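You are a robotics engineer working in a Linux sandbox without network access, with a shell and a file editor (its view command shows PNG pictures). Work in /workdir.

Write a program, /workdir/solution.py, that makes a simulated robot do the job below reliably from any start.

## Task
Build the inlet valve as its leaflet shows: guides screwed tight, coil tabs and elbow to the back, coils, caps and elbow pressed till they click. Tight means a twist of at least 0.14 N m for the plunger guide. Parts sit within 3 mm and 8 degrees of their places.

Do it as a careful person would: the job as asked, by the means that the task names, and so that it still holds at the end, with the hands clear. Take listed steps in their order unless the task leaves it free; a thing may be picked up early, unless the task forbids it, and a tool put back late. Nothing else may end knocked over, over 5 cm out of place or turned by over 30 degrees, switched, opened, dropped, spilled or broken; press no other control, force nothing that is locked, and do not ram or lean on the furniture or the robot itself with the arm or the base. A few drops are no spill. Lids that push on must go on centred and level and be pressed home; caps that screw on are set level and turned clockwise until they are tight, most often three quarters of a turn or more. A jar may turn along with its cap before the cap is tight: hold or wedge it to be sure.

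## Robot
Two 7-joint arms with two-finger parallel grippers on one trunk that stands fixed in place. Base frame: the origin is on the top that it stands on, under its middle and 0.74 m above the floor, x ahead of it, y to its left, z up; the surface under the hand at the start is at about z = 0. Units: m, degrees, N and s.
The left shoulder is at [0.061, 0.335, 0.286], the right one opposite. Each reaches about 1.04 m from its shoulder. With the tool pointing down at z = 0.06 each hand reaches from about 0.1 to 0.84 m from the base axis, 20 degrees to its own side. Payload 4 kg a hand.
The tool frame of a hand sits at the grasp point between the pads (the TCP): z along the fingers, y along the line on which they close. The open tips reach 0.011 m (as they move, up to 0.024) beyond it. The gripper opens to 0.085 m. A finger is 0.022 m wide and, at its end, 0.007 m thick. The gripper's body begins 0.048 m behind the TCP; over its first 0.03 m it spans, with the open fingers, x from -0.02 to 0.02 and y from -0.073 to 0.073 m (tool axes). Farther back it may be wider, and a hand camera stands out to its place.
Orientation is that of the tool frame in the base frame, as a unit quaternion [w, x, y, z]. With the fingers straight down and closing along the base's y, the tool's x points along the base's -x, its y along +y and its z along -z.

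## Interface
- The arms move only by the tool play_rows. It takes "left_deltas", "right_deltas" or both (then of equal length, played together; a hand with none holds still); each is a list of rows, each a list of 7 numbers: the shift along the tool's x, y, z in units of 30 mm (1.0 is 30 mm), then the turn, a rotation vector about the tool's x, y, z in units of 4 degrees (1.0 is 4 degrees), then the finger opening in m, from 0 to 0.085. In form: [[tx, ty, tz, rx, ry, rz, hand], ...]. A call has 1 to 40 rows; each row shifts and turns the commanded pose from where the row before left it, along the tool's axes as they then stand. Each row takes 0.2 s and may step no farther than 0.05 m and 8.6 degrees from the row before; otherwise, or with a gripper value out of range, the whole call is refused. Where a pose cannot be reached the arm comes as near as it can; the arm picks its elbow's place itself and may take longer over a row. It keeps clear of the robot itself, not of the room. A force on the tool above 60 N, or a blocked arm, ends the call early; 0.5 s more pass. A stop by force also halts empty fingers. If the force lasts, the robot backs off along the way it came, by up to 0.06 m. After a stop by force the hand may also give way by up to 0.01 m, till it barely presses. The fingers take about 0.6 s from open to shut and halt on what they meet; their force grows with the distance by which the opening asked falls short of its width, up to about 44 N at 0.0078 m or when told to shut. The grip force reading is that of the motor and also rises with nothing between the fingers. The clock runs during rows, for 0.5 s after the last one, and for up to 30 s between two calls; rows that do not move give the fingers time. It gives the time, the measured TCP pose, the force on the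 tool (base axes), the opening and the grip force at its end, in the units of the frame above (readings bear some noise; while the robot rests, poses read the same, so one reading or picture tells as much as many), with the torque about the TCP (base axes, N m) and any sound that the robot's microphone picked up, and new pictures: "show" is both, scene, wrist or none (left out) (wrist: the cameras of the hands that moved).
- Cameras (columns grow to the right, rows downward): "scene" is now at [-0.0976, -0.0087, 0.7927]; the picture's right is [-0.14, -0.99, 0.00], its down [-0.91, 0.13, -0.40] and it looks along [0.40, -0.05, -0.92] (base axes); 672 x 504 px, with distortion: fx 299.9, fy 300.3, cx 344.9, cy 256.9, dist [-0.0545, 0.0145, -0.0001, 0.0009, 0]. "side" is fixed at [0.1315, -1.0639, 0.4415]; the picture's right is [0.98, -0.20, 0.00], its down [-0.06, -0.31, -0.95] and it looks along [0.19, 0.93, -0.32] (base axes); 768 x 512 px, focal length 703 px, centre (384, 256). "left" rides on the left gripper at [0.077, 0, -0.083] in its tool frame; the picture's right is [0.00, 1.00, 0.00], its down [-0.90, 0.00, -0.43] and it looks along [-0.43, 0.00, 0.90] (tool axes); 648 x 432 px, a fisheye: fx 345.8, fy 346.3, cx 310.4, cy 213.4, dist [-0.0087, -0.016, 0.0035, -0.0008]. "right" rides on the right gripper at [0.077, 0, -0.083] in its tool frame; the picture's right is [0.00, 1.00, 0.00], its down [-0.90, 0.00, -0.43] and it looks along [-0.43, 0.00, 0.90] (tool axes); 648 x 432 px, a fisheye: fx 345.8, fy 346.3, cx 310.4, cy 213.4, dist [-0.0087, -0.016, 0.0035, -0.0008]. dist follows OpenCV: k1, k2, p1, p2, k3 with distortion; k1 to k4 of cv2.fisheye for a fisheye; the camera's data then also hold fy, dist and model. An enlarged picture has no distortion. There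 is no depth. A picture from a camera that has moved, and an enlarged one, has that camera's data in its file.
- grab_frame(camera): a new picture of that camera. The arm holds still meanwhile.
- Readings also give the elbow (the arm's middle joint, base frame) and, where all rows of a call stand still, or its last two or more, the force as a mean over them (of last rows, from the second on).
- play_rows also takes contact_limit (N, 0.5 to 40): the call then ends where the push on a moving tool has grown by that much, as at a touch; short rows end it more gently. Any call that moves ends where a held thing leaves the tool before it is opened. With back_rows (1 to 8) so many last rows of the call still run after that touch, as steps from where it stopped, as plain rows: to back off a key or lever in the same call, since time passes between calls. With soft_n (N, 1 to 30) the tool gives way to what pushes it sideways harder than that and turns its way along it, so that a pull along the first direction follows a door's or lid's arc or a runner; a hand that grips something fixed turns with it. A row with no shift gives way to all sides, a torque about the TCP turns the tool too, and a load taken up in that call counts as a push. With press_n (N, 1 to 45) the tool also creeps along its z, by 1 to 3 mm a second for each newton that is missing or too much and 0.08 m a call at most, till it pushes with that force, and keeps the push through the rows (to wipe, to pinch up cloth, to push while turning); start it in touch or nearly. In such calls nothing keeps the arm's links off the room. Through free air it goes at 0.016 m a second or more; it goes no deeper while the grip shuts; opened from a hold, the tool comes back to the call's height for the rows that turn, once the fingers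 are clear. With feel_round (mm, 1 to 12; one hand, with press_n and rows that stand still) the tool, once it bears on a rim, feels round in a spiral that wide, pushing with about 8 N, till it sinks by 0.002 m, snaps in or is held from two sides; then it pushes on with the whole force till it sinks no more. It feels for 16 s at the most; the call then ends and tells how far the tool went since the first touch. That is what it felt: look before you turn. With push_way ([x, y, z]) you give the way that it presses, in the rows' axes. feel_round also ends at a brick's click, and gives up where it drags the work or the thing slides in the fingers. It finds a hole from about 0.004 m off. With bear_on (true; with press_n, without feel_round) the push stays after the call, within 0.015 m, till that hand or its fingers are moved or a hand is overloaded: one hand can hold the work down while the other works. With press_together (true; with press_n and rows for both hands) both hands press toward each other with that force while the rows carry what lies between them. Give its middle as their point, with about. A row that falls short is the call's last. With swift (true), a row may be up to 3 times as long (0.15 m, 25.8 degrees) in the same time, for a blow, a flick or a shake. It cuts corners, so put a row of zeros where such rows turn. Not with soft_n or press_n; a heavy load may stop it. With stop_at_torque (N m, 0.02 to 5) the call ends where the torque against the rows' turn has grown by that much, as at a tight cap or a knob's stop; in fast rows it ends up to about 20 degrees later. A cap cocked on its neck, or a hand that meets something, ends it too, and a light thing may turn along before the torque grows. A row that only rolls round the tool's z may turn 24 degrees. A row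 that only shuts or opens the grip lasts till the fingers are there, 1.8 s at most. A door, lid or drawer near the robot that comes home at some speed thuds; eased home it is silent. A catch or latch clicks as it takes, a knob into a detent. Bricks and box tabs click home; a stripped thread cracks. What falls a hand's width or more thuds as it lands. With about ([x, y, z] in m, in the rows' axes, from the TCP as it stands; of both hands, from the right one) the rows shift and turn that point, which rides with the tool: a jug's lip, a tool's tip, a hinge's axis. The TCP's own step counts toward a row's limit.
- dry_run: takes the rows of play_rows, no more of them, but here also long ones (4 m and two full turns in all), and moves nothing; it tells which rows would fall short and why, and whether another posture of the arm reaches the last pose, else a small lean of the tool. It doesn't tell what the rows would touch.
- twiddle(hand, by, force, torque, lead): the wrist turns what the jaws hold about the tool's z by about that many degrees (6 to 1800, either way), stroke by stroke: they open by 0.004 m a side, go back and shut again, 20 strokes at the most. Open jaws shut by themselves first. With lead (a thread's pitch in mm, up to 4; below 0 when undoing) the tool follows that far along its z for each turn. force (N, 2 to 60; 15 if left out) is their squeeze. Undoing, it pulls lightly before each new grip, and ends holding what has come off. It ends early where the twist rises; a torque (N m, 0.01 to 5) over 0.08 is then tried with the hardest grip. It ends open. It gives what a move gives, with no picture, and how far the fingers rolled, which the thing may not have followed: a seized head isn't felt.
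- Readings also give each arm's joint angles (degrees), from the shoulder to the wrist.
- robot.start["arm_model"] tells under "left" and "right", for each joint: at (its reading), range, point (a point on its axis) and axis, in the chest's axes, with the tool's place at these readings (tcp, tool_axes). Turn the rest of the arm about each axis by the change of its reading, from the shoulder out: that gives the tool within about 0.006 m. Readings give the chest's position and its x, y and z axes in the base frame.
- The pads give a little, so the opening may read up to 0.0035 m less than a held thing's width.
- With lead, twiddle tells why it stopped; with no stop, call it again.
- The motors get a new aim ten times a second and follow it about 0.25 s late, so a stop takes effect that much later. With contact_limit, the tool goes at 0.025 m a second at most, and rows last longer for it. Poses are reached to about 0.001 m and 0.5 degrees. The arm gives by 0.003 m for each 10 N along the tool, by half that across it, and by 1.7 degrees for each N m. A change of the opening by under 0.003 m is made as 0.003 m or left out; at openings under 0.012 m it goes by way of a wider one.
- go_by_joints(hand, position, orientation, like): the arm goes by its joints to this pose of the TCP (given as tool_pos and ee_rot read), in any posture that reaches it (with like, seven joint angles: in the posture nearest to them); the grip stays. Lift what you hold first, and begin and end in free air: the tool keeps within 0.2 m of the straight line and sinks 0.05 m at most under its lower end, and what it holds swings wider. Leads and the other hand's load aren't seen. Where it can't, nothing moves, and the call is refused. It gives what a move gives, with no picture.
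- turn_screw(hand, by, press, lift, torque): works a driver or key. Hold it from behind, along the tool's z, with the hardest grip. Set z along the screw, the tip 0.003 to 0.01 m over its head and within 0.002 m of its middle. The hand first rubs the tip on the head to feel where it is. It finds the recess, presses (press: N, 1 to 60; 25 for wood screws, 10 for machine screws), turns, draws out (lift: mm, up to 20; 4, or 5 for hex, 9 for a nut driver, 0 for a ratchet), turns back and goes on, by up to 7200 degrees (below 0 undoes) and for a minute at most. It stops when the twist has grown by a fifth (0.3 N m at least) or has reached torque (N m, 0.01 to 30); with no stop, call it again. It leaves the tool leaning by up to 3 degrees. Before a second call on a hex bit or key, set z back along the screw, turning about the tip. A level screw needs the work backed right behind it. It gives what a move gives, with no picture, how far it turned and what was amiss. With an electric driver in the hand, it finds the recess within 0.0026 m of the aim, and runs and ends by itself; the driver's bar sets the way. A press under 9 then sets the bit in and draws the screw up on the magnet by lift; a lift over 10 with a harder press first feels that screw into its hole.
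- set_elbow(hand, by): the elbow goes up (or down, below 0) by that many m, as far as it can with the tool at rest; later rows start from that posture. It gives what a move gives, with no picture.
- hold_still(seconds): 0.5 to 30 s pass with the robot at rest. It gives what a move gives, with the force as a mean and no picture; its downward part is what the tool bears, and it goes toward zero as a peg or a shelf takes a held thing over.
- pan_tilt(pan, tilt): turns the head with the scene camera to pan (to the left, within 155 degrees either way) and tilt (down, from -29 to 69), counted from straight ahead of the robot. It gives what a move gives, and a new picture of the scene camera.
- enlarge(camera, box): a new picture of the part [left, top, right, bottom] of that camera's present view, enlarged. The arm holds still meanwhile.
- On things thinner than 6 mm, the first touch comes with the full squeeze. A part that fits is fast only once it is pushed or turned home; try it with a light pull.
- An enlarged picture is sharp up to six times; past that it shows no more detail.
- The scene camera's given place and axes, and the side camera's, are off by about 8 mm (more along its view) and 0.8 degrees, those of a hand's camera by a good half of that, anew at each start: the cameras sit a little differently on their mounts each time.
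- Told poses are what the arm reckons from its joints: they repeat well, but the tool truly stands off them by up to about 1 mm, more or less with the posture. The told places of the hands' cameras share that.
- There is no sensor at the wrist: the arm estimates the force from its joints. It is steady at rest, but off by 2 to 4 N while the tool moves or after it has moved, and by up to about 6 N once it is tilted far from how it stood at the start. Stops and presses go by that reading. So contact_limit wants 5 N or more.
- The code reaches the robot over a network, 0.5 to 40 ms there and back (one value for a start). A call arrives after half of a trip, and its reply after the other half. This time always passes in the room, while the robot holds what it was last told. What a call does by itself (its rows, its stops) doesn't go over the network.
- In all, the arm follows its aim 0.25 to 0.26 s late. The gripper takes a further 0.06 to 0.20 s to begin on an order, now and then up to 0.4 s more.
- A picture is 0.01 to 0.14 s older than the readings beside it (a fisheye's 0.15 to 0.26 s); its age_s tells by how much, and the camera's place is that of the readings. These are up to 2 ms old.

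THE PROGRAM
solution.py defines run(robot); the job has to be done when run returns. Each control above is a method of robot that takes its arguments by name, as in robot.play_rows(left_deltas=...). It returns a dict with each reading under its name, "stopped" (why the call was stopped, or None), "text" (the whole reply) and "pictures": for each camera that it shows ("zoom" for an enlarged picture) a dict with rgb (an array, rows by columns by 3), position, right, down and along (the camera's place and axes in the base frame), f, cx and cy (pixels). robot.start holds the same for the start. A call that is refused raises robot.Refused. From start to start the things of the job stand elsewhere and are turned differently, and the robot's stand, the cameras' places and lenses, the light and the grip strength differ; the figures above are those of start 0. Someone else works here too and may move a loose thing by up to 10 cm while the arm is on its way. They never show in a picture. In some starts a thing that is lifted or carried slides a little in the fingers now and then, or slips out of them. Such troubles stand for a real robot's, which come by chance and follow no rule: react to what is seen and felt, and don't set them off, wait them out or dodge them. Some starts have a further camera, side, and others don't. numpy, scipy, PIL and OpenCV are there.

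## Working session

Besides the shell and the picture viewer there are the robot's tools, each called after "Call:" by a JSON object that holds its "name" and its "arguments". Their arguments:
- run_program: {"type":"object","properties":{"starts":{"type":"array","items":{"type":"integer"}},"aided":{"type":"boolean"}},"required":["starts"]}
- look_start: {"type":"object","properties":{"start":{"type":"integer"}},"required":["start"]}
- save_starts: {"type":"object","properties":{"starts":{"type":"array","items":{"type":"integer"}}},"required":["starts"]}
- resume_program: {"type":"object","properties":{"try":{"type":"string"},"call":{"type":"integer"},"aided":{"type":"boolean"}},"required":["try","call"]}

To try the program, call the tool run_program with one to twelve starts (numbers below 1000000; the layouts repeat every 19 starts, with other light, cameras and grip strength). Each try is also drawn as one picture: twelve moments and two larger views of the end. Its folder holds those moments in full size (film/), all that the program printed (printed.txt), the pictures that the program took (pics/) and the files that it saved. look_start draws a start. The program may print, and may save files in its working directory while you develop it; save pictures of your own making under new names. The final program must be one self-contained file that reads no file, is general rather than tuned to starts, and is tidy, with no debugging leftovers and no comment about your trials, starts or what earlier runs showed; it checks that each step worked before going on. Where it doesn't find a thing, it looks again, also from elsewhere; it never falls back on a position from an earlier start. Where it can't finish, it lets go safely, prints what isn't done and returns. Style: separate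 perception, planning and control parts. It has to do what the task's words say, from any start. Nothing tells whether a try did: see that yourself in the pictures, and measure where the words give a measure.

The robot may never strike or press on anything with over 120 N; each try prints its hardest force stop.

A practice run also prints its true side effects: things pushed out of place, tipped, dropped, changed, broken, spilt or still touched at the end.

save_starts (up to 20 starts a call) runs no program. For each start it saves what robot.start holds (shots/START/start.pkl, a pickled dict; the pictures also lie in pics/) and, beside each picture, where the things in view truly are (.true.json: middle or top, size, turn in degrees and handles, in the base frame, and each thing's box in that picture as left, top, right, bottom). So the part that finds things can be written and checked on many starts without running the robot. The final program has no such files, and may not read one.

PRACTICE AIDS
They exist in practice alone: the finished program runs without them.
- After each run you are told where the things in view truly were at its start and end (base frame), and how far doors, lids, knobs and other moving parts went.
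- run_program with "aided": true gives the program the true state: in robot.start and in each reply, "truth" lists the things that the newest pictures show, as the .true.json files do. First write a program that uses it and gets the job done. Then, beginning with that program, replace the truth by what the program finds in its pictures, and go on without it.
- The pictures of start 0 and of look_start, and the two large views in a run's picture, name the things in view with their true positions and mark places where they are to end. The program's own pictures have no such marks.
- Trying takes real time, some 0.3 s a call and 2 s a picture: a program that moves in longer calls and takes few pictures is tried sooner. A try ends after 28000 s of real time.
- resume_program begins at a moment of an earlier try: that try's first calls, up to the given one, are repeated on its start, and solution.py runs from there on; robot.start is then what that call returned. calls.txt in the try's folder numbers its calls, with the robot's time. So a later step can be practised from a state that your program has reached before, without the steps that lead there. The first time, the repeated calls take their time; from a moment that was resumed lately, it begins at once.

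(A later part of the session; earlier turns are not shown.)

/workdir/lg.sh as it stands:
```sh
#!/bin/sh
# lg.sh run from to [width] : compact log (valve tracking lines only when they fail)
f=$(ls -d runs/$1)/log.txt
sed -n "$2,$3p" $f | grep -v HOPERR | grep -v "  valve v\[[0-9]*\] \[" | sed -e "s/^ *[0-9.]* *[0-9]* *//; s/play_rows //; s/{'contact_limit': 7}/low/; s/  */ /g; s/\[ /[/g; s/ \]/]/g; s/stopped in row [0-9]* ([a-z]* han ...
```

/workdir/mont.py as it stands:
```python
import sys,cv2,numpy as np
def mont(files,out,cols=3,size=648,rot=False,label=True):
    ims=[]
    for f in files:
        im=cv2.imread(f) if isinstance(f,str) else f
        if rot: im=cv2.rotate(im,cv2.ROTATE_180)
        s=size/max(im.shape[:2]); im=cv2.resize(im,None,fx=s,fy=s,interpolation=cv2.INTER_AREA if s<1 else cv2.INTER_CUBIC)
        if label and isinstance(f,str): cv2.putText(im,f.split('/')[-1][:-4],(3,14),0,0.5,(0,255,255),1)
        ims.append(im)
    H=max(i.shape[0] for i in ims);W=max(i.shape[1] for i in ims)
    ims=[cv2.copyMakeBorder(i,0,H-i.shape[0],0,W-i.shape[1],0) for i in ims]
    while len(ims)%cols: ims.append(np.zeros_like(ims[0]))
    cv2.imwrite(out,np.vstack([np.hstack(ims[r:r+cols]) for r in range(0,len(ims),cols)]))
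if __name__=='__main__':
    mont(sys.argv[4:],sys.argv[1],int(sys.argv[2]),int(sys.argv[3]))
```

```bash
cd /workdir; ./lg.sh 027_start100 1 14 200; ./lg.sh 027_start100 125 146 200; python3 dev/t_state.py 027_start100 2>&1 | head -70 | cut -c1-220
```

```text
calibrate [-1.4 4.9 11.5 -0.2 -0.2 -0.4] valve@[270.1 -79.3 34.] tilt 0 hd 1 sup 0.39 sh 0.00
calibrate None None
!!! SETBACK the right camera could not be calibrated call 41
calibrate [-2.2 4.6 11.5 -0.2 -0.1 0.] valve@[270.7 -79.5 34.] sup 0.61 sh 0.00
calibrate [-0 -2.5 2.5 -0 -0.3 0.4] valve@[269.5 -79.2 34.] sup 0.37 sh 0.00
study v[26, 27] 
study v[28, 29] red cap@[150.4 -12.9 16.5] sup 0.46 sh 0.64; guide@[164 14.5 18.1] tilt 91 hd 117 sup 0.57 sh 0.20
study v[30, 31] diaphragm@[190.7 -206.3 18.5] sup 0.66 sh 0.46; plunger@[153.8 -209 15.] sup 0.50 sh 0.28
study v[32, 33] diaphragm@[194 171 20.3] tilt 116 hd 180 sup 0.32 sh 0.15; diaphragm@[194 199.4 20.3] tilt 116 hd 180 sup 0.30 sh 0.12; diaphragm@[194.2 231.1 20.3] tilt 115 hd 180 sup 0.37 sh 0.08
study v[34, 35] diaphragm@[195.5 221.1 20.6] tilt 119 hd 180 sup 0.28 sh 0.04
study v[36, 37] blue cap@[344.7 -394.1 27.5] sup 0.45 sh 0.70
study v[38, 39] 
study v[40, 41] diaphragm@[192.6 224.7 20.4] tilt 117 hd 180 sup 0.31 sh 0.06; diaphragm@[194.2 173.2 20.1] tilt 112 hd 180 sup 0.29 sh 0.07; diaphragm@[194.2 203.8 20.1] tilt 113 hd 180 sup 0.30 sh 0
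stock wanting {plunger: 1}
grip 24.0 -> 24.6 g 0.0 F [-0.4 -1.8 -0.3] Tz -0.1
seated v[133, 134] plunger@[287 -45.5 74.1] tilt 1 hd 0 sup 0.49 sh 0.49 TRUE [287 -46 73.] tilt 0 yaw 80.0
misfit [0.2 0.1] [0.5 0.]
=== DO plunger (blue seat) attempt 0 call 523 MB 336
study v[137, 138] plunger@[325.7 -4.1 25.2] tilt 91 hd -180 sup 0.28 sh 0.07
stock wanting {plunger: 1}
study v[147, 148] plunger@[309.4 270.8 26.] sup 0.41 sh 0.14
study v[149, 150] 
study v[151, 152] diaphragm@[195.1 232.2 20.1] tilt 105 hd 180 sup 0.27 sh 0.09; diaphragm@[193.3 220 20.3] tilt 114 hd -180 sup 0.29 sh 0.10
stock wanting {plunger: 1}
stock wanting {plunger: 1}
!!! SETBACK the right arm finds no way to its goal call 644
study v[174, 175] 
!!! SETBACK go_by_joints was refused: it found no way there; nothing moved call 653
!!! SETBACK the right arm finds no way to its goal call 656
stock wanting {plunger: 1}
!!! SETBACK the right arm finds no way to its goal call 656
=== DO plunger (blue seat) attempt 1 call 657 MB 348
!!! SETBACK the right arm finds no way to its goal call 657
=== DO plunger (blue seat) attempt 2 call 658 MB 348
027_start100 644 right [ 79.  20.   1. 105.  14.  52. 101.] [0.079  0.0929 0.2004] goal [-0.0902  0.2183  0.1298] [[ 103.   62.    0.   40.    5.   99.   13.]
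 [ 103.   62.    0.   40. -175.  -99. -167.]] [1.1322    inf]
  floor 0.135 [[ 103.   61.    0.   38.    5.  103.   13.]
 [ 103.   61.    0.   38. -175. -103. -167.]]
     blocked [(array([0.0032, 0.015 ]), np.float64(-0.0576), np.int64(36), 48)]
     blocked [(array([0.0032, 0.015 ]), np.float64(-0.0691), np.int64(54), 66)]
     blocked [(array([0.0032, 0.015 ]), np.float64(-0.0702), np.int64(45), 55)]
     blocked [(array([0.0032, 0.015 ]), np.float64(-0.0685), np.int64(73), 79)]
     blocked [(array([0.0032, 0.015 ]), np.float64(-0.0702), np.int64(45), 54)]
     blocked [(array([0.0032, 0.015 ]), np.float64(-0.068), np.int64(71), 80)]
  -> None
  floor 0.22 [[ 103.   61.    0.   23.    5.  118.   14.]
 [ 103.   61.    0.   23. -175. -118. -166.]]
     blocked [(array([0.0032, 0.015 ]), np.float64(-0.0586), np.int64(37), 50)]
     blocked [(array([0.0032, 0.015 ]), np.float64(-0.07), np.int64(56), 69)]
     blocked [(array([0.0032, 0.015 ]), np.float64(-0.0702), np.int64(47), 57)]
     blocked [(array([0.0032, 0.015 ]), np.float64(-0.0698), np.int64(72), 81)]
     blocked [(array([0.0032, 0.015 ]), np.float64(-0.0699), np.int64(46), 56)]
     blocked [(array([0.0032, 0.015 ]), np.float64(-0.0693), np.int64(70), 84)]
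  -> None
027_start100 656 right [95. 37.  2. 76.  8. 78. 49.] [-0.037   0.1478  0.2026] goal [-0.0936  0.1903  0.1202] [[ 104.   58.    0.   52.    5.   92.   13.]
 [ 104.   58.    0.   52. -175.  -92. -167.]] [0.9133    inf]
  floor 0.135 [[ 104.   56.    0.   49.    5.   97.   13.]
 [ 104.   56.    0.   49. -175.  -97. -167.]]
     blocked [(array([0.0017, 0.015 ]), np.float64(-0.0206), np.int64(9), 20)]
     blocked [(array([0.0017, 0.015 ]), np.float64(-0.0703), np.int64(54), 62)]
     blocked [(array([0.0017, 0.015 ]), np.float64(-0.0693), np.int64(34), 44)]
     blocked [(array([0.0017, 0.015 ]), np.float64(-0.068), np.int64(77), 85)]
     blocked [(array([0.0017, 0.015 ]), np.float64(-0.0704), np.int64(46), 53)]
     blocked [(array([0.0017, 0.015 ]), np.float64(-0.0599), np.int64(72), 80)]
  -> None
  floor 0.22 [[ 104.   53.    0.   38.    5.  110.   14.]
 [ 104.   53.    0.   38. -175. -110. -166.]]
     blocked [(array([0.0017, 0.015 ]), np.float64(-0.0227), np.int64(9), 20)]
     blocked [(array([0.0017, 0.015 ]), np.float64(-0.0695), np.int64(54), 62)]
     blocked [(array([0.0017, 0.015 ]), np.float64(-0.0702), np.int64(34), 44)]
     blocked [(array([0.0017, 0.015 ]), np.float64(-0.069), np.int64(77), 85)]
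     blocked [(array([0.0017, 0.015 ]), np.float64(-0.07), np.int64(45), 52)]
     blocked [(array([0.0017, 0.015 ]), np.float64(-0.0567), np.int64(75), 86)]
  -> None
027_start100 656 right [95. 37.  2. 76.  8. 78. 49.] [-0.037   0.1478  0.2026] goal [ 0.2855 -0.0461  0.2288] [[  51.   13.    0.  106.    0.   62.    6.]
 [  51.   13.    0.  106. -180.  -62. -174.]] [ 0. inf]
  floor 0.135 [[  51.   13.    0.  106.    0.   62.    6.]
 [  51.   13.    0.  106. -180.  -62. -174.]]
     blocked [(array([0.0017, 0.015 ]), np.float64(-0.0096), np.int64(2), 25)]
     blocked [(array([0.0017, 0.015 ]), np.float64(-0.0117), np.int64(2), 39)]
     blocked [(array([0.0017, 0.015 ]), np.float64(-0.0179), np.int64(2), 31)]
     blocked [(array([0.0017, 0.015 ]), np.float64(-0.0145), np.int64(2), 56)]
     blocked [(array([0.0017, 0.015 ]), np.float64(-0.0332), np.int64(3), 50)]
     blocked [(array([0.0017, 0.015 ]), np.float64(-0.0062), np.int64(1), 53)]
  -> None
  floor 0.22 [[  51.   13.    0.  105.    0.   64.    6.]
 [  51.   13.    0.  105. -180.  -64. -174.]]
     blocked [(array([0.0017, 0.015 ]), np.float64(-0.0073), np.int64(2), 25)]
     blocked [(array([0.0017, 0.015 ]), np.float64(-0.0099), np.int64(2), 39)]
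     blocked [(array([0.0017, 0.015 ]), np.float64(-0.0175), np.int64(2), 32)]
     blocked [(array([0.0017, 0.015 ]), np.float64(-0.0134), np.int64(2), 56)]
     blocked [(array([0.0017, 0.015 ]), np.float64(-0.0307), np.int64(3), 52)]
     blocked [(array([0.0017, 0.015 ]), np.float64(-0.0062), np.int64(1), 53)]
  -> None
027_start100 657 right [95. 37.  2. 76.  8. 78. 49.] [-0.037   0.1477  0.2023] goal [ 0.2852 -0.0458  0.2288] [[  51.   13.    0.  107.    1.   61.   21.]
 [  51.   13.    0.  107. -179.  -61. -159.]] [ 0. inf]
  floor 0.135 [[  51.   13.    0.  107.    1.   61.   21.]
 [  51.   13.    0.  107. -179.  -61. -159.]]
     blocked [(array([0.0024, 0.015 ]), np.float64(-0.0101), np.int64(2), 25)]
     blocked [(array([0.0024, 0.015 ]), np.float64(-0.012), np.int64(2), 36)]
     blocked [(array([0.0024, 0.015 ]), np.float64(-0.0182), np.int64(2), 30)]
     blocked [(array([0.0024, 0.015 ]), np.float64(-0.0147), np.int64(2), 56)]
     blocked [(array([0.0024, 0.015 ]), np.float64(-0.0335), np.int64(3), 50)]
     blocked [(array([0.0024, 0.015 ]), np.float64(-0.0061), np.int64(2), 53)]
```

```bash
cd /workdir; cat dev/sv.py; cat src/d_studying* src/d_finding*; python3 dev/sv.py 027_start100 147 148 30 31 3 4
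```

```text
"""sv.py run i j k ... : montage of logged views with their fits -> pics/a.png"""
import sys; sys.path.insert(0,'dev')
from data import *
L=load(sys.argv[1]); ims=[]; idx=[int(a) for a in sys.argv[2:] if a.isdigit()]
for i in idx:
    l=L[i]; im=bgr(l['view'])
    if '-raw' not in sys.argv:
        for k,p in l['fits']: draw(im,l['view'],LOOSE_KINDS[k].model,p)
    if '-v' in sys.argv: draw(im,l['view'],valve_with(tuple(LEAFLET[k] for k in l['fitted'])).model,l['valve'],(255,0,255))
    cv2.putText(im,str(i),(4,24),0,.9,(0,255,0),2); ims.append(im)
n=min(len(ims),4 if len(ims)<13 else 6); mont(ims,'pics/a.png',n,min(648,1900//n))


def clues_in(view, bench):
    """The clues in a view that the hand, the room, the board and the valve do not account for."""
    clues = Clues(view)
    for body in (*view.blinds, (BOARD, bench.board), (ROOM, bench.board), (FEET, np.eye(4)), bench.valve.body):
        clues.erase(*body)
    return clues


def share_shown(view, thing):
    return view.unblocked(carry(thing.pose, thing.kind.model.skin(round(thing.radius / 4, 3))[0])).mean()


def best_of(things):
    """The things that are left when the weaker of any two in one place is dropped."""
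    kept = []
    for thing in sorted(things, key=lambda thing: -thing.merit):
        if not any(thing.clashes(other) for other in kept):
            kept.append(thing)
    return kept


def glimpse(view, bench):
    """The loose things that one view seems to show whole."""
    return [thing for thing in spot(clues_in(view, bench), bench, LOOSE_KINDS)
            if share_shown(view, thing) > 0.85 and not thing.clashes(bench.valve)]


def likely_headings(thing, all_clues):
    """A standing thing, turned about its axis in the ways that the clues speak for most."""
    if thing.kind.round:
        return [thing]
    things = [dataclasses.replace(thing, pose=thing.pose @ turned) for turned in turns("z", range(0, 360, 5))]
    scores = np.array([sum(clues.weigh(other)[0] for clues in all_clues) for other in things])
    return [things[index] for index in np.argsort(-scores)[:4]]


def study(views, bench, expected):
    """The loose things, expected or not, that two or more views of one place show together."""
    all_clues = [clues_in(view, bench) for view in views]
    guesses = [thing for clues in all_clues for thing in spot(clues, bench, LOOSE_KINDS)
               if all(share_shown(view, thing) > 0.7 for view in views)]
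    landmarks, found = [thing for thing in best_of(guesses) if thing.sure] + [bench.valve], []
    for guess in expected + guesses:
        blinds = [other.body for other in landmarks if not other.clashes(guess)]
        standing, partial = guess.tilt < 1, [view.behind(*blinds) for view in views]
        thing = max((fit_thing(start, partial, (3, 2, 1), SLIDING if standing else TUMBLING)
                     for start in (likely_headings(guess, all_clues)[:2] if standing else [guess])),
                    key=lambda thing: thing.support)
        thing.score, thing.share = np.mean([clues.weigh(thing) for clues in all_clues], axis=0)
        thing.support -= np.mean([mottle(thing, view) for view in partial])
        gap = bench.gap_under(thing.kind, thing.pose)
        if abs(gap) < 3 * MM:
            thing.pose = rested(bench, thing.kind, thing.pose, np.mean([view.eye for view in views], axis=0))
        if thing.support > 0.25 and gap > -3 * MM and not thing.clashes(bench.valve):
            found.append(thing)
    return found


def follow_valve(valve, view):
    """The valve where a view shows it, if that is near where it was; else None.

    A grazing view hardly tells depth, so a small move along its line of sight is not believed.
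    """
    sight = unit(valve.middle - view.eye)
    for reaches, enough, doubt in (((2.5, 1.5, 1), 0.33, ramp(angle_between(sight, -UP), 50, 70)),
                                   ((9, 6, 4, 2.5, 1.5, 1), 0.42, 0.0)):
        found = fit_thing(valve, [view], reaches, LEVEL)
        if found.support > enough and abs(found.pose[2, 3] - BOARD_TOP) < 3 * MM:
            place = found.pose[:3, 3] - doubt * sight * (sight @ (found.middle - valve.middle))
            return dataclasses.replace(found, pose=shifts(place) @ turn("z", heading(found.pose)))
    return None


def follow_load(load, view):
    """The thing in the fingers as a view shows it, slid or not, in the tool frame; or None.

    One view hardly tells depth, so a slide is taken to go the way that the weight pulls.
    """
    downhill = unit(-view.tool[2, :3] * (1, 0, 1))
    sight = view.tool @ turn_onto(UP, load.middle - CAMERA_ON_TOOL[:3, 3])

    def fitted(slid):
        start = Thing(load.kind, view.tool @ shifts(slid * MM * downhill) @ load.pose)
        found = fit_thing(start, [view], (2.5, 1.5, 1), PINCHED, sight)
        strayed = np.linalg.norm(found.middle - start.middle) / MM
        found.pose = inverse(view.tool) @ found.pose
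        found.score = found.support - 0.05 * bool(slid) - abs(slid) / 200 - strayed / 16
        return found

    best = fitted(0)
    for enough, slides in ((0.48, range(2, 13, 2)), (0.33, (-6, -4, -2, 14, 16, 18))):
        if best.score < enough:
            best = max(best, *map(fitted, slides), key=lambda thing: thing.score)
    return best if best.support > 0.25 else None


@dataclasses.dataclass
class Misfit:
    """How a part is off its home."""

    across: float
    height: float
    tilt: float
    turned: float

    @classmethod
    def of(cls, step, valve, pose):
        error = inverse(valve.pose @ step.home) @ pose
        if step.kind.reversible and error[2, 2] < 0:
            error = error @ step.kind.flip
        return cls(np.hypot(error[0, 3], error[1, 3]), error[2, 3], angle_between(error[:3, 2], UP),
                   0.0 if step.kind.round else heading(error))

    @classmethod
    def glimpsed(cls, step, valve, pose, eye):
        """The same from one view, in which the part may be a little farther off than it seems."""
        sight = unit(carry(pose, step.kind.model.bounds[0]) - eye)
        misfits = {depth: cls.of(step, valve, shifts(depth * sight) @ pose) for depth in np.arange(7) * MM}
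        return misfits[min(misfits, key=lambda depth: misfits[depth].across + 0.45 * depth)]

    def engaged(self, step):
        """Whether the part is in its place as far as a light push brings it."""
        return self.across < 4 * MM and self.height < step.proud + 1.5 * MM and self.tilt < 7

    @property
    def at_home(self):
        return self.across < 2 * MM and abs(self.height) < 2 * MM and self.tilt < 6 and abs(self.turned) < 5


def presence(part, rest, view):
    """How much a view speaks for a part: its edges should show, and those of the rest behind it should not."""
    part = fit_thing(part, [view.behind(rest)], (1.5, 1), SEATED)
    behind, own = Sighting(view, rest[0], inverse(view.pose) @ rest[1], 1 * MM), inverse(part.pose)
    hidden = part.kind.model.hides(carry(own @ rest[1], behind.points), carry(own, view.eye))
    shown = behind.match(np.zeros(len(hidden)), 0.25 * MM)[1]
    return part.support - shown[hidden].sum() / max(behind.lengths[hidden].sum(), 3.0)


def seated_part(step, valve, others, views):
    """The part of a step as the views show it in the valve, among the parts of the other steps; or None."""
    rest, seat = (valve_with(others).model, valve.pose), valve.pose @ step.home
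    partial, all_clues = [view.behind(rest) for view in views], [] if step.kind.round else list(map(Clues, views))

    def best(starts):
        part = max((fit_thing(start, partial, (2.5, 1.5, 1), SEATED) for start in starts), key=lambda fit: fit.support)
        part.share = np.mean([presence(part, rest, view) for view in views])
        return part

    part = best(start for height in np.arange(0, step.proud + 3 * MM, 3.5 * MM)
                for start in likely_headings(Thing(step.kind, raised(seat, height)), all_clues))
    if part.share < 0.3 and not step.fastening:
        askew = best(Thing(step.kind, raised(seat, tilt / 6 * MM) @ turn("z", way) @ turn("y", tilt))
                     for way in range(0, 360, 45) for tilt in (12, 22))
        if askew.share > max(part.share + 0.1, 0.25):
            return askew
    return part if part.share > 0.15 else None


def seems_gone(step, valve, others, views):
    """Whether views that should show the part of a step in the valve fail to."""
    part, rest = Thing(step.kind, valve.pose @ step.home), (valve_with(others).model, valve.pose)
    return any(presence(part, rest, view) < 0.1 for view in views if share_shown(view.behind(rest), part) > 0.25)


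def find_board(views, cell):
    """The rough pose of the board, a grey rectangle with wood round it, or None."""
    xs, ys = np.arange(-0.1, 0.8, cell), np.arange(-0.8, 0.8, cell)
    floor = np.stack(np.broadcast_arrays(xs[:, None], ys, BOARD_TOP), -1)
    total, count = np.zeros((2, len(xs), len(ys)), np.float32)
    for view in views:
        tones = np.log(view.rgb.astype(np.float32) + 10)
        pixels = view.project(floor).astype(np.float32)
        seen = view.within(pixels)
        total += seen * cv2.remap(cv2.GaussianBlur(tones[..., 0] - tones[..., 2], (0, 0), 1.5), pixels, None,
                                  cv2.INTER_LINEAR)
        count += seen
    warmth = total / np.maximum(count, 1)
    wood = np.where(count > 0, ramp(warmth, *np.percentile(warmth[count > 0], (35, 75))), 0.3).astype(np.float32)
    grey_half = BOARD_HALF[::-1] - (RAIL_WIDTH, 0)
    inner, outer = (2 * np.rint((grey_half + rim) / cell).astype(int) + 1 for rim in (0, 40 * MM))
    best, best_score = None, 0.2
    for yaw in range(-12, 13):
        grid = carry(turn("z", yaw), floor)
        turned = cv2.remap(wood, np.float32((grid[..., 1::-1] - (ys[0], xs[0])) / cell), None, cv2.INTER_LINEAR)
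        inside, whole = (cv2.boxFilter(turned, -1, tuple(size), normalize=False) for size in (inner, outer))
        score = (whole - inside) / (outer.prod() - inner.prod()) - 2 * inside / inner.prod()
        where = np.unravel_index(score.argmax(), score.shape)
        if score[where] > best_score:
            best, best_score = shift(*grid[where][:2]) @ turn("z", yaw), score[where]
    return best


def slid(pose, unknowns):
    """A pose moved along its own x and y and turned about its own z."""
    return pose @ small_move(np.array([unknowns[0], unknowns[1], 0, 0, 0, unknowns[2]]))


def refine_board(board, views):
    cameras = [inverse(view.pose) for view in views]
    unknowns, _ = fit_edges([(view, BOARD) for view in views], lambda u: cameras @ slid(board, u),
                            (5 * MM, 5 * MM, 0.05), np.array([8, 5, 3, 1.5]) * MM)
    return slid(board, unknowns)


# How far a fit may shift (x, y, z) and turn (about x, y, z) a thing.
SLIDING = (4 * MM, 4 * MM, 0.05 * MM, 1e-3, 1e-3, 0.3)
TUMBLING = (4 * MM, 4 * MM, 2 * MM, 0.2, 0.2, 0.2)
ASTRAY = (10 * MM, 10 * MM, 10 * MM, 0.03, 0.03, 0.1)
LEVEL = (4 * MM, 4 * MM, 1 * MM, 1e-3, 1e-3, 0.05)
PINCHED = (2 * MM, 0.8 * MM, 0.2 * MM, 0.006, 0.03, 0.01)
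SEATED = (0.3 * MM, 0.3 * MM, 2 * MM, 0.05, 0.05, 0.1)


def fit_thing(thing, views, reaches, loose, axes=None):
    """A thing fitted to the edges in the views; it shifts along and turns about these axes, else the base's."""
    pivot = frame(None if axes is None else axes[:3, :3], thing.middle)
    cameras, own = [inverse(view.pose) @ pivot for view in views], inverse(pivot) @ thing.pose
    unknowns, support = fit_edges([(view, thing.kind.model) for view in views],
                                  lambda u: cameras @ small_move(u) @ own, loose, np.array(reaches) * MM)
    return Thing(thing.kind, pivot @ small_move(unknowns) @ own, support.mean())


def find_valve(view, kind, near, reach):
    """The valve as one view shows it within reach of a place, though its camera is not calibrated; or None."""
    clues, (points, normals, paints) = Clues(view), kind.model.skin(7 * MM)
    chosen = (normals[:, 2] > 0) & np.isin(paints, list(PAINTS))
    layers = np.array([list(PAINTS).index(paint) for paint in paints[chosen]]) * clues.maps[0].size
    worth = normals[chosen, 2] * np.where(paints[chosen] == "white", 0.2, 1.0)
    offsets = spaced(-reach, reach, 5 * MM)
    poses = shifts([(near[0] + x, near[1] + y, BOARD_TOP) for x in offsets for y in offsets])
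    poses = np.vstack([poses @ turn("z", yaw) for yaw in range(-24, 25, 6)])
    shown = np.maximum(clues.maps, 0)
    scores = np.concatenate([shown.take(layers + clues.places(view.project(carry(some, points[chosen]))),
                                        mode="clip") @ worth for some in np.array_split(poses, 60)])
    for _ in range(4):
        best = poses[scores.argmax()]
        found = fit_thing(Thing(kind, best), [view], (9, 6, 4, 4, 2.5, 1.5), ASTRAY)
        if found.support > 0.4 and found.tilt < 5:
            return found
        scores[np.linalg.norm(poses[:, :3, 3] - best[:3, 3], axis=1) < 8 * MM] = -np.inf
    return None


def on_board(valve):
    return dataclasses.replace(valve, pose=shift(*valve.pose[:2, 3], BOARD_TOP) @ turn("z", heading(valve.pose)))


def calibrate(views, valve):
    """How a hand camera sits on its mount, from several views of the valve; and the valve. None if they disagree."""
    seen = [find_valve(view, VALVE, valve.pose[:3, 3], 45 * MM) for view in views]
    if not all(seen):
        return None
    marks, loose = VALVE.model.floor.lattice(1.0), np.array([10 * MM, 10 * MM, 0.05, 4 * MM, 4 * MM, 8 * MM, *[0.01] * 3])

    def poses_for(u):
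        return [inverse(view.mounted(small_move(u[3:]))) @ slid(valve.pose, u) for view in views]

    def errors(u):
        return np.concatenate([(view.pixels(carry(pose, marks)) - view.project(carry(found.pose, marks))).ravel() / 6
                               for view, pose, found in zip(views, poses_for(u), seen)] + [u / loose])

    start = least_squares(errors, np.zeros(len(loose)), x_scale=loose).x
    unknowns, support = fit_edges([(view, VALVE.model) for view in views], poses_for, loose,
                                  np.array([4, 2.5, 1.5, 1.5, 1, 1]) * MM, start)
    if support.min() < 0.35:
        return None
    return small_move(unknowns[3:]), Thing(VALVE, slid(valve.pose, unknowns), support.min())
```

View /workdir/pics/a.png

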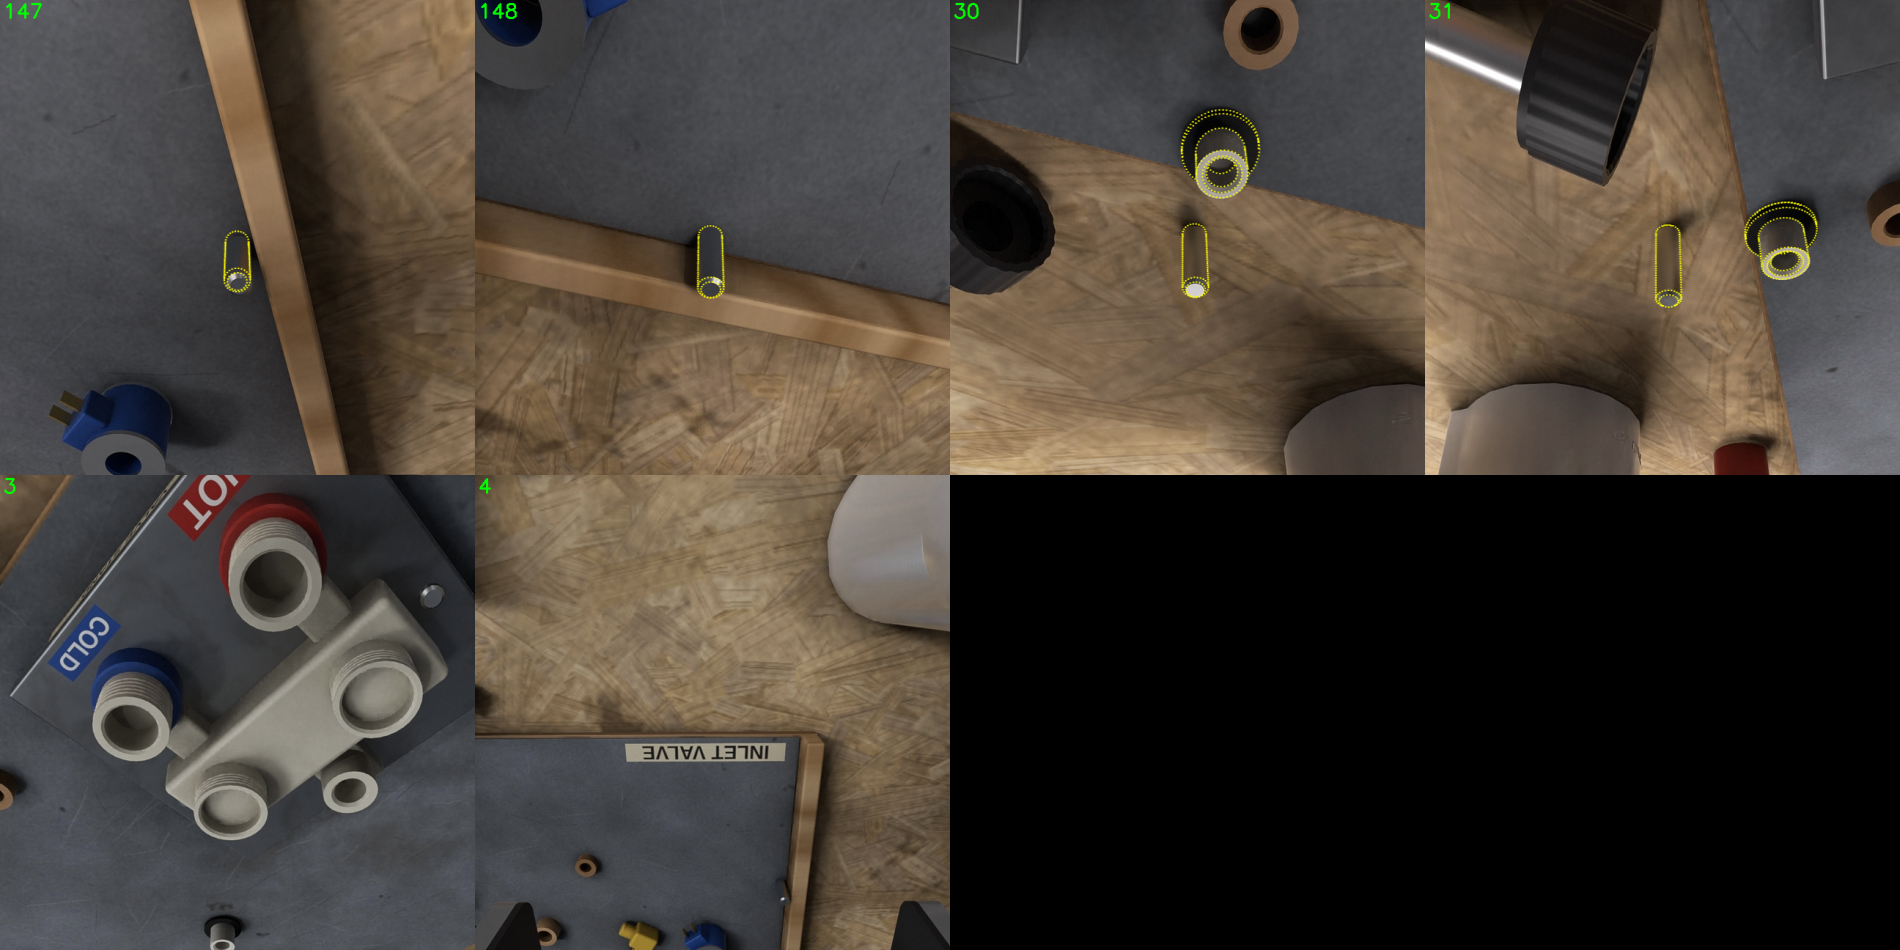

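```bash
cd /workdir; cat dev/studies.py dev/data.py; cat src/d_spotting*
```

```text
"""features of all study candidates in logged runs -> dev/studies_<n>.pkl"""
import sys,re,os; sys.path.insert(0,'dev')
from data import *
import lib
def clutter(thing, view, blur=0.35*MM):
    points, normals, _ = thing.kind.model.skin(1.5*MM)
    eye = carry(inverse(thing.pose), view.eye); n = unit(normals)
    keep = (np.sum(n*unit(eye-points),1) > .4) & (np.abs(n[:,2]) < .3)
    keep[keep] = ~thing.kind.model.hides(points[keep], eye)
    lines = view.project(carry(thing.pose, thing.kind.model.lines(eye)[0]))
    P = carry(thing.pose, points[keep]); P = P[view.unblocked(P)]; px = view.project(P)
    scale = view.focal/np.linalg.norm(view.eye-thing.middle)
    far = np.linalg.norm(px[:,None]-lines,axis=-1).min(1) > 1.3*MM*scale if len(px) else np.zeros(0,bool)
    if far.sum()<5: return 0.
    px=px[far]; way = unit(view.project(P[far]+1e-4*thing.pose[:3,2])-px)
    off, st = view.edges_across(px, way, 3)
    return st.max(1).mean()
def pairs(run):
    txt=open('runs/%s/log.txt'%run).read()
    return [tuple(map(int,m)) for m in re.findall(r'study v\[(\d+), (\d+)\]',txt)]
if __name__=='__main__':
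  out=[]
  for run in sys.argv[2:]:
    L=load(run); seen=[]
    for a,b in pairs(run):
        l=L[a]; 
        if sum(np.linalg.norm(l['target']-s)<.01 for s in seen)>=3: continue
        seen.append(l['target'])
        views=[L[a]['view'],L[b]['view']]; bench=Bench(l['board'],Thing(valve_with(tuple(LEAFLET[k] for k in l['fitted'])),l['valve']))
        T={tuple(t['centre']):t for t in (L[a]['truth'] or [])+(L[b]['truth'] or []) if t['name'] in NAMES and t['name']!='valve body'}.values()
        all_clues=[clues_in(v,bench) for v in views]
        guesses=[t for c in all_clues for t in spot(c,bench,LOOSE_KINDS) if all(share_shown(v,t)>.7 for v in views)]
        extra=[Thing(PLUNGER,true_pose(t)) for t in T if t['name']=='steel plunger' and t['tilt']==0 and np.linalg.norm(np.array(t['centre'])[:2]-l['valve'][:2,3])>.06]
        extra=[t for t in extra if all(share_shown(v,t)>.7 for v in views)]
        landmarks=[t for t in best_of(guesses) if t.sure]+[bench.valve]
        for g in guesses+extra:
            if g.kind in HOLDERS: continue
            blinds=[o.body for o in landmarks if not o.clashes(g)]
            st,partial=g.tilt<1,[v.behind(*blinds) for v in views]
            th=max((fit_thing(s,partial,(3,2,1),SLIDING if st else TUMBLING) for s in (likely_headings(g,all_clues)[:2] if st else [g])),key=lambda t:t.support)
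            th.score,th.share=np.mean([c.weigh(th) for c in all_clues],axis=0)
            sup=[Sighting(v,th.kind.model,inverse(v.pose)@th.pose,1*MM) for v in partial]; sup=[s.support(np.zeros(len(s.points))) for s in sup]
            d=min([np.linalg.norm(box_centre(th)-t['centre']) for t in T if NAMES[t['name']] is th.kind]+[1])
            other=min([np.linalg.norm(box_centre(th)-t['centre']) for t in T]+[1])
            out.append(dict(run=run,v=(a,b),kind=th.kind.name,pose=th.pose,tilt=th.tilt,sup=sup,share=th.share,gap=bench.gap_under(th.kind,th.pose),clutter=[clutter(th,v) for v in partial],d=d,other=other,extra=g in extra,clash=th.clashes(bench.valve),mid=th.middle))
    print(run,len(out),flush=True)
  pickle.dump(out,open('dev/studies_%s.pkl'%sys.argv[1],'wb'))
import sys,pickle,glob,time; sys.path.insert(0,'/workdir')
from lib import *
from mont import mont
np.set_printoptions(precision=4,suppress=True,linewidth=170)
def load(run):
    L=pickle.load(open(glob.glob('/workdir/runs/%s/log.pkl'%run)[0],'rb'))
    for l in L:
        if 'view' in l:
            v=View.__new__(View); v.__dict__.update(l['view']); v.rgb=cv2.imdecode(np.frombuffer(v.rgb,np.uint8),1); l['view']=v; v.slopes=Raster(v.rgb).slopes; v.distance=np.linalg.norm(v.eye-l['target']) if 'target' in l else .3; v.blinds=[(hand_shape(round(l.get('gap',.085)/MM))[0],v.tool)]
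    return L
def bgr(v): return np.ascontiguousarray(v.rgb[...,::-1])
def draw(im,v,model,pose,col=(0,255,255),scale=1):
    p,_=model.lines(carry(inverse(pose),v.pose[:3,3]))
    for x,y in (v.project(carry(pose,p))+.5)*scale-.5: cv2.circle(im,(int(round(x*4)),int(round(y*4))),2,col,-1,cv2.LINE_AA,2)
    return im
MOUNT=pickle.load(open('/workdir/dev/mount.pkl','rb'))
RUNS=sorted({k[0] for k in MOUNT})
def loadc(run):
    L=load(run)
    for l in L:
        if 'view' in l: l['view'].pose=l['view'].mounted(MOUNT[run,l['side']])
    return L
def rect(v,x0,x1,y0,y1,z,cell):
    g=np.stack(np.broadcast_arrays(np.arange(x1,x0,-cell)[:,None],np.arange(y1,y0,-cell),z),-1)
    return cv2.remap(bgr(v),v.project(g).astype(np.float32),None,cv2.INTER_LINEAR)
NAMES={'valve diaphragm':DIAPHRAGM,'steel plunger':PLUNGER,'filter screen':SCREEN,'plunger guide':GUIDE,'red coil':COILS['red'],'blue coil':COILS['blue'],'red dust cap':CAPS['red'],'blue dust cap':CAPS['blue'],'outlet elbow':ELBOW,'valve body':VALVE}
def true_pose(t):
    """pose from the truth, where it can be told (else None)"""
    k=NAMES[t['name']]; c=np.array(t['centre'])
    if k is VALVE: return shift(c[0],c[1],0.011)@turn('z',t['yaw']+90)
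    if t['tilt']==0:
        R=turn('z',t['yaw']+90); off=np.array([0.007 if 'coil' in t['name'] else 0,0,k.height/2])
        p=shifts(c)@R@shifts(-off); p[2,3]=t['foot_top_z'][0]; return p
    if k is GUIDE: return shifts(c)@turn('z',t['yaw'])@turn('y',t['tilt'])@shift(z=-k.height/2)
def box_centre(th):
    p=th.kind.model.skin(2*MM)[0]; return carry(th.pose,(p.min(0)+p.max(0))/2)


# Each paint as ranges of brightness, red over green and green over blue, in logarithms against
# the board's grey; then what it costs to find something else where that paint should be.
PAINTS = {
    "red": ((-9, 9), (0.48, 9), (-0.3, 0.35), 1.0),
    "blue": ((-9, 9), (-9, -0.04), (-9, -0.22), 1.0),
    "green": ((-9, 9), (-9, -0.2), (0.1, 9), 1.0),
    "yellow": ((-9, 9), (0.05, 0.6), (0.62, 9), 1.0),
    "brown": ((-1.2, 9), (0.2, 0.48), (0.15, 0.62), 1.0),
    "black": ((-9, -0.55), (-0.14, 0.14), (-0.14, 0.2), 0.7),
    "white": ((0.1, 9), (-0.03, 0.1), (0.035, 0.2), 0.3),
    "steel": ((-1.4, 9), (-0.1, 0.1), (-0.1, 0.13), 0.25),
}
EDGE_WAYS = 8           # edges are sorted into so many directions
EDGE_WORTH = 3 * MM     # an edge counts as much as a strip of paint this wide


@functools.lru_cache(maxsize=1200)
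def aspect(model, direction):
    """What shows of a model from afar: points on its paints and edges, as (point, way, paint, worth)."""
    middle, radius = model.bounds
    eye = middle + 0.3 * unit(direction)
    points, normals, paints = model.skin(round(radius / 8, 3))
    areas = np.sum(normals * unit(eye - points), axis=1)
    seen = (areas > 0) & np.isin(paints, list(PAINTS))
    seen[seen] = ~model.hides(points[seen], eye)
    every = max(1, round(radius / 9 / model.step))
    edges, ways = (column[::every] for column in model.lines(eye))
    lengths = every * model.step * np.linalg.norm(np.cross(ways, unit(direction)), axis=1)
    return (np.vstack([points[seen], edges]), np.vstack([0 * points[seen], ways]),
            np.array([list(PAINTS).index(paint) for paint in paints[seen]] + [-1] * len(edges)),
            np.concatenate([areas[seen], EDGE_WORTH * lengths]).astype(np.float32))


class Clues:
    """Coarse maps of how much each spot of a view speaks for each paint and each direction of edge."""

    CELL, BORDER = 0.9 * MM, 110

    def __init__(self, view):
        self.view, self.from_base = view, inverse(view.pose)
        size = np.rint(view.size / max(self.CELL * view.focal / view.distance, 1.0)).astype(int)
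        self.shrink = view.size / size
        tones = np.log(cv2.resize(view.rgb.astype(np.float32), size, interpolation=cv2.INTER_AREA) + 8) - view.grey
        features = tones.mean(-1), tones[..., 0] - tones[..., 1], tones[..., 1] - tones[..., 2]
        maps = []
        for paint, (*ranges, cost) in PAINTS.items():
            match = np.prod([ramp(feature, low - soft, low + soft) * ramp(feature, high + soft, high - soft)
                             for feature, (low, high), soft in zip(features, ranges, (0.2, 0.04, 0.04))], axis=0)
            telling = match * ramp(cv2.blur(match, (91, 91)), 0.7, 0.15)
            if paint == "steel":        # it mirrors what is round it, but never quite
                levels = np.clip(features[0] * 50 + 128, 0, 255).astype(np.uint8)
                odd = ramp(np.abs(levels.astype(np.float32) - cv2.medianBlur(levels, 31)), 4, 20)
                telling = np.maximum(0.5 * odd, match * cv2.medianBlur(np.uint8(match < 0.5), 31))
            maps.append(telling - cost * (1 - match))
        maps += self.edge_maps(size)
        self.maps = np.pad(np.array(maps, np.float32), ((0, 0), (self.BORDER,) * 2, (self.BORDER,) * 2))

    def edge_maps(self, size):
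        (slope_x, slope_y), noise = self.view.slopes(max(1.1, round(0.35 * self.shrink[0], 1)))
        xx, yy, xy = (np.sum(a * b, axis=-1) for a, b in ((slope_x, slope_x), (slope_y, slope_y), (slope_x, slope_y)))
        power, way = np.hypot(xx - yy, 2 * xy), np.arctan2(2 * xy, xx - yy)
        strength = power / (power + (0.02 + 3 * noise) ** 2)
        spread = np.ones((int(2 * self.shrink[0]) | 1,) * 2, np.uint8)
        maps = []
        for angle in np.arange(EDGE_WAYS) * 2 * np.pi / EDGE_WAYS:
            along = cv2.dilate(strength * np.maximum(np.cos(way - np.float32(angle)), 0) ** 2, spread)
            along = cv2.resize(along, size, interpolation=cv2.INTER_AREA)
            maps.append(along - cv2.blur(along, (25, 25)) - 0.15)
        return maps

    def cells(self, pixels):
        return np.floor(np.clip((pixels + 0.5) / self.shrink, -1e4, 1e4)).astype(np.int32) + self.BORDER

    def places(self, pixels):
        """Indices into the flattened first map."""
        return self.cells(pixels) @ (1, self.maps.shape[2])

    def erase(self, model, pose):
        """Forgets what a known thing accounts for; of its floor, only the edges."""
        mask, in_camera = np.zeros(self.maps.shape[1:], np.uint8), self.from_base @ pose
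        for points in model.lattices:
            points = carry(in_camera, points)
            if np.any(points[:, 2] > 0.02):
                cv2.fillConvexPoly(mask, cv2.convexHull(self.cells(self.view.pixels(points[points[:, 2] > 0.02]))), 1)
        if model.floor:
            eye = inverse(in_camera)[:3, 3]
            points = model.floor.lines(eye, 2 * MM)[0]
            cells = self.cells(self.view.pixels(carry(in_camera, points[~model.hides(points, eye)])))
            cells = cells[np.all((cells >= 0) & (cells < mask.shape[::-1]), axis=1)]
            mask[cells[:, 1], cells[:, 0]] = 1
        self.maps[:, cv2.dilate(mask, np.ones((5, 5), np.uint8)) > 0] = 0

    def stencil(self, kind, pose):
        """The places in the maps that speak for a thing at a pose, and what each is worth."""
        direction = unit((self.view.eye - pose[:3, 3]) @ pose[:3, :3] - kind.model.bounds[0])
        if kind.round:
            pose = pose @ turns("z", np.degrees(np.arctan2(direction[1], direction[0])))
            direction = 3 * np.array([np.hypot(direction[0], direction[1]), 0, direction[2]])
        points, ways, paints, worth = aspect(kind.model, tuple(np.rint(4 * direction)))
        in_camera = self.from_base @ pose
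        pixels = self.view.pixels(carry(in_camera, points))
        run = self.view.pixels(carry(in_camera, points + 1e-4 * ways)) - pixels
        way = np.rint(np.arctan2(-run[:, 0], run[:, 1]) / np.pi * EDGE_WAYS).astype(int) % EDGE_WAYS
        layers = np.where(paints < 0, len(PAINTS) + way, paints)
        return layers * self.maps[0].size + self.places(pixels), worth

    def weigh(self, thing):
        """All that speaks for a thing (as an area), and that as a share of all that could."""
        places, worth = self.stencil(thing.kind, thing.pose)
        values = self.maps.take(places, mode="clip")
        return values @ worth, values @ worth / max(worth[values != 0].sum(), 0.6 * worth.sum())

    def leads(self, kind):
        """Clusters of pixels at which a thing of this kind may have its middle."""
        radius = kind.model.bounds[1] / self.CELL
        every, span = int(np.clip(radius / 11, 1, 3)), int(1.2 * radius) | 1
        paint = np.maximum(self.maps[list(PAINTS).index(kind.colour)], 0)
        density = cv2.blur(paint, (span, span))[::every, ::every]
        dense = density > 0.07
        cells, density = every * np.argwhere(dense)[:, ::-1], density[dense]
        while len(cells):
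            near = np.abs(cells - cells[density.argmax()]).max(1) <= radius
            yield (cells[near] - self.BORDER + 0.5) * self.shrink - 0.5
            cells, density = cells[~near], density[~near]

    def guesses(self, kind, standing):
        """For each cluster of leads and each way of lying: the best (score, kind, rotation, pixel)."""
        centring, height = shifts(-kind.model.bounds[0]), BOARD_TOP + kind.model.bounds[1] / 2
        for cluster in self.leads(kind):
            centre = cluster.mean(0)
            origin, offsets = shifts(self.view.at_height(centre, height)), self.places(cluster) - self.places(centre)
            for tilt, spin in (rest for rest in kind.rests if (rest[0] == 0) == standing):
                yaws = [0] if kind.round and tilt % 180 == 0 else range(0, 180 if kind.reversible else 360, 15)
                tries = []
                for rotation in turns("z", yaws) @ turns("y", tilt) @ turns("z", spin):
                    places, worth = self.stencil(kind, origin @ rotation @ centring)
                    scores = self.maps.take(offsets[:, None] + places, mode="clip") @ worth
                    if scores.max() > 0.12 * worth.sum():
                        tries.append((scores.max(), kind, rotation, cluster[scores.argmax()]))
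                yield from sorted(tries, key=lambda guess: -guess[0])[:1]


def board_grey(view, bench):
    """The board's tone in a view, or None if too little of it shows."""
    pixels = np.stack(np.meshgrid(*(np.arange(8, n, 16) for n in view.size)), -1).reshape(-1, 2)
    pixels = pixels[bench.ground(view.at_height(pixels, BOARD_TOP)) == BOARD_TOP]
    tones = np.log(view.rgb[pixels[:, 1], pixels[:, 0]].astype(np.float32) + 8)
    tones = tones[np.ptp(tones, axis=1) < 0.25] if len(tones) else tones
    return np.median(tones, axis=0) if len(tones) > 200 else None


def rested(bench, kind, pose, eye):
    """The pose, slid along the line of sight until the thing touches the ground."""
    ray = carry(pose, kind.model.bounds[0]) - eye
    for _ in range(3):
        pose = shifts(-bench.gap_under(kind, pose) * ray / ray[2]) @ pose
    return pose


def mottle(thing, view):
    """How much a view shows edges across the flank of a smooth thing, where it has none."""
    if not thing.kind.smooth:
        return 0.0
    model, eye = thing.kind.model, carry(inverse(thing.pose), view.eye)
    points, normals, _ = model.skin(1.5 * MM)
    facing = (np.sum(unit(normals) * unit(eye - points), axis=1) > 0.4) & (np.abs(unit(normals)[:, 2]) < 0.3)
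    points = carry(thing.pose, points[facing])
    pixels, edges = view.project(points), view.project(carry(thing.pose, model.lines(eye)[0]))
    room = np.linalg.norm(pixels[:, None] - edges, axis=-1).min(1) * np.linalg.norm(eye) / view.focal
    bare = (room > 1.3 * MM) & view.unblocked(points)
    if bare.sum() < 5:
        return 0.0
    along = unit(view.project(points + 1e-4 * thing.pose[:3, 2]) - pixels)
    return view.edges_across(pixels[bare], along[bare], 3)[1].max(1).mean()


def examine(clues, bench, kind, rotation, pixel):
    """Fits one guess to the view."""
    view, (middle, radius) = clues.view, kind.model.bounds
    standing = abs(rotation[2, 2]) > 0.99
    pose = rested(bench, kind, shifts(view.at_height(pixel, 0.02)) @ rotation @ shifts(-middle), view.eye)
    reach = max(radius / MM / (15 if standing else 6), 2.5)
    thing = fit_thing(Thing(kind, pose), [view], (reach, 2, 1), SLIDING if standing else TUMBLING)
    thing.pose = rested(bench, kind, thing.pose, view.eye)
    thing.score, thing.share = clues.weigh(thing)
    thing.support -= mottle(thing, view)
    return thing


def spot(clues, bench, kinds):
    """The things of these kinds that the clues show."""
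    clues, found = copy.copy(clues), []
    clues.maps = clues.maps.copy()
    for colour in dict.fromkeys(kind.colour for kind in kinds):
        fresh = []
        for standing in (True, False):
            guesses = [guess for kind in kinds if kind.colour == colour for guess in clues.guesses(kind, standing)]
            for best in itertools.islice(winners(clues, bench, guesses), 6):
                clashes = [thing for thing in fresh if thing.clashes(best)]
                if best.credible and best.merit > sum(thing.merit for thing in clashes):
                    fresh = [thing for thing in fresh if thing not in clashes] + [best]
            for thing in [thing for thing in fresh if thing.sure]:
                clues.erase(thing.kind.model, thing.pose)
        for thing in fresh:
            clues.erase(thing.kind.model, thing.pose)
        found += fresh
    return found


def winners(clues, bench, guesses):
    """Of each group of guesses that vie for one place, the one that fits best."""
    guesses = sorted(guesses, key=lambda guess: -guess[0])
    while guesses:
        reach = guesses[0][1].model.bounds[1] / clues.CELL * clues.shrink[0]
        near = [np.linalg.norm(guess[3] - guesses[0][3]) < reach for guess in guesses]
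        rivals = [examine(clues, bench, *guess[1:]) for guess in list(itertools.compress(guesses, near))[:3]]
        guesses = [guess for guess, used in zip(guesses, near) if not used]
        yield max(rivals, key=lambda thing: thing.merit)
```

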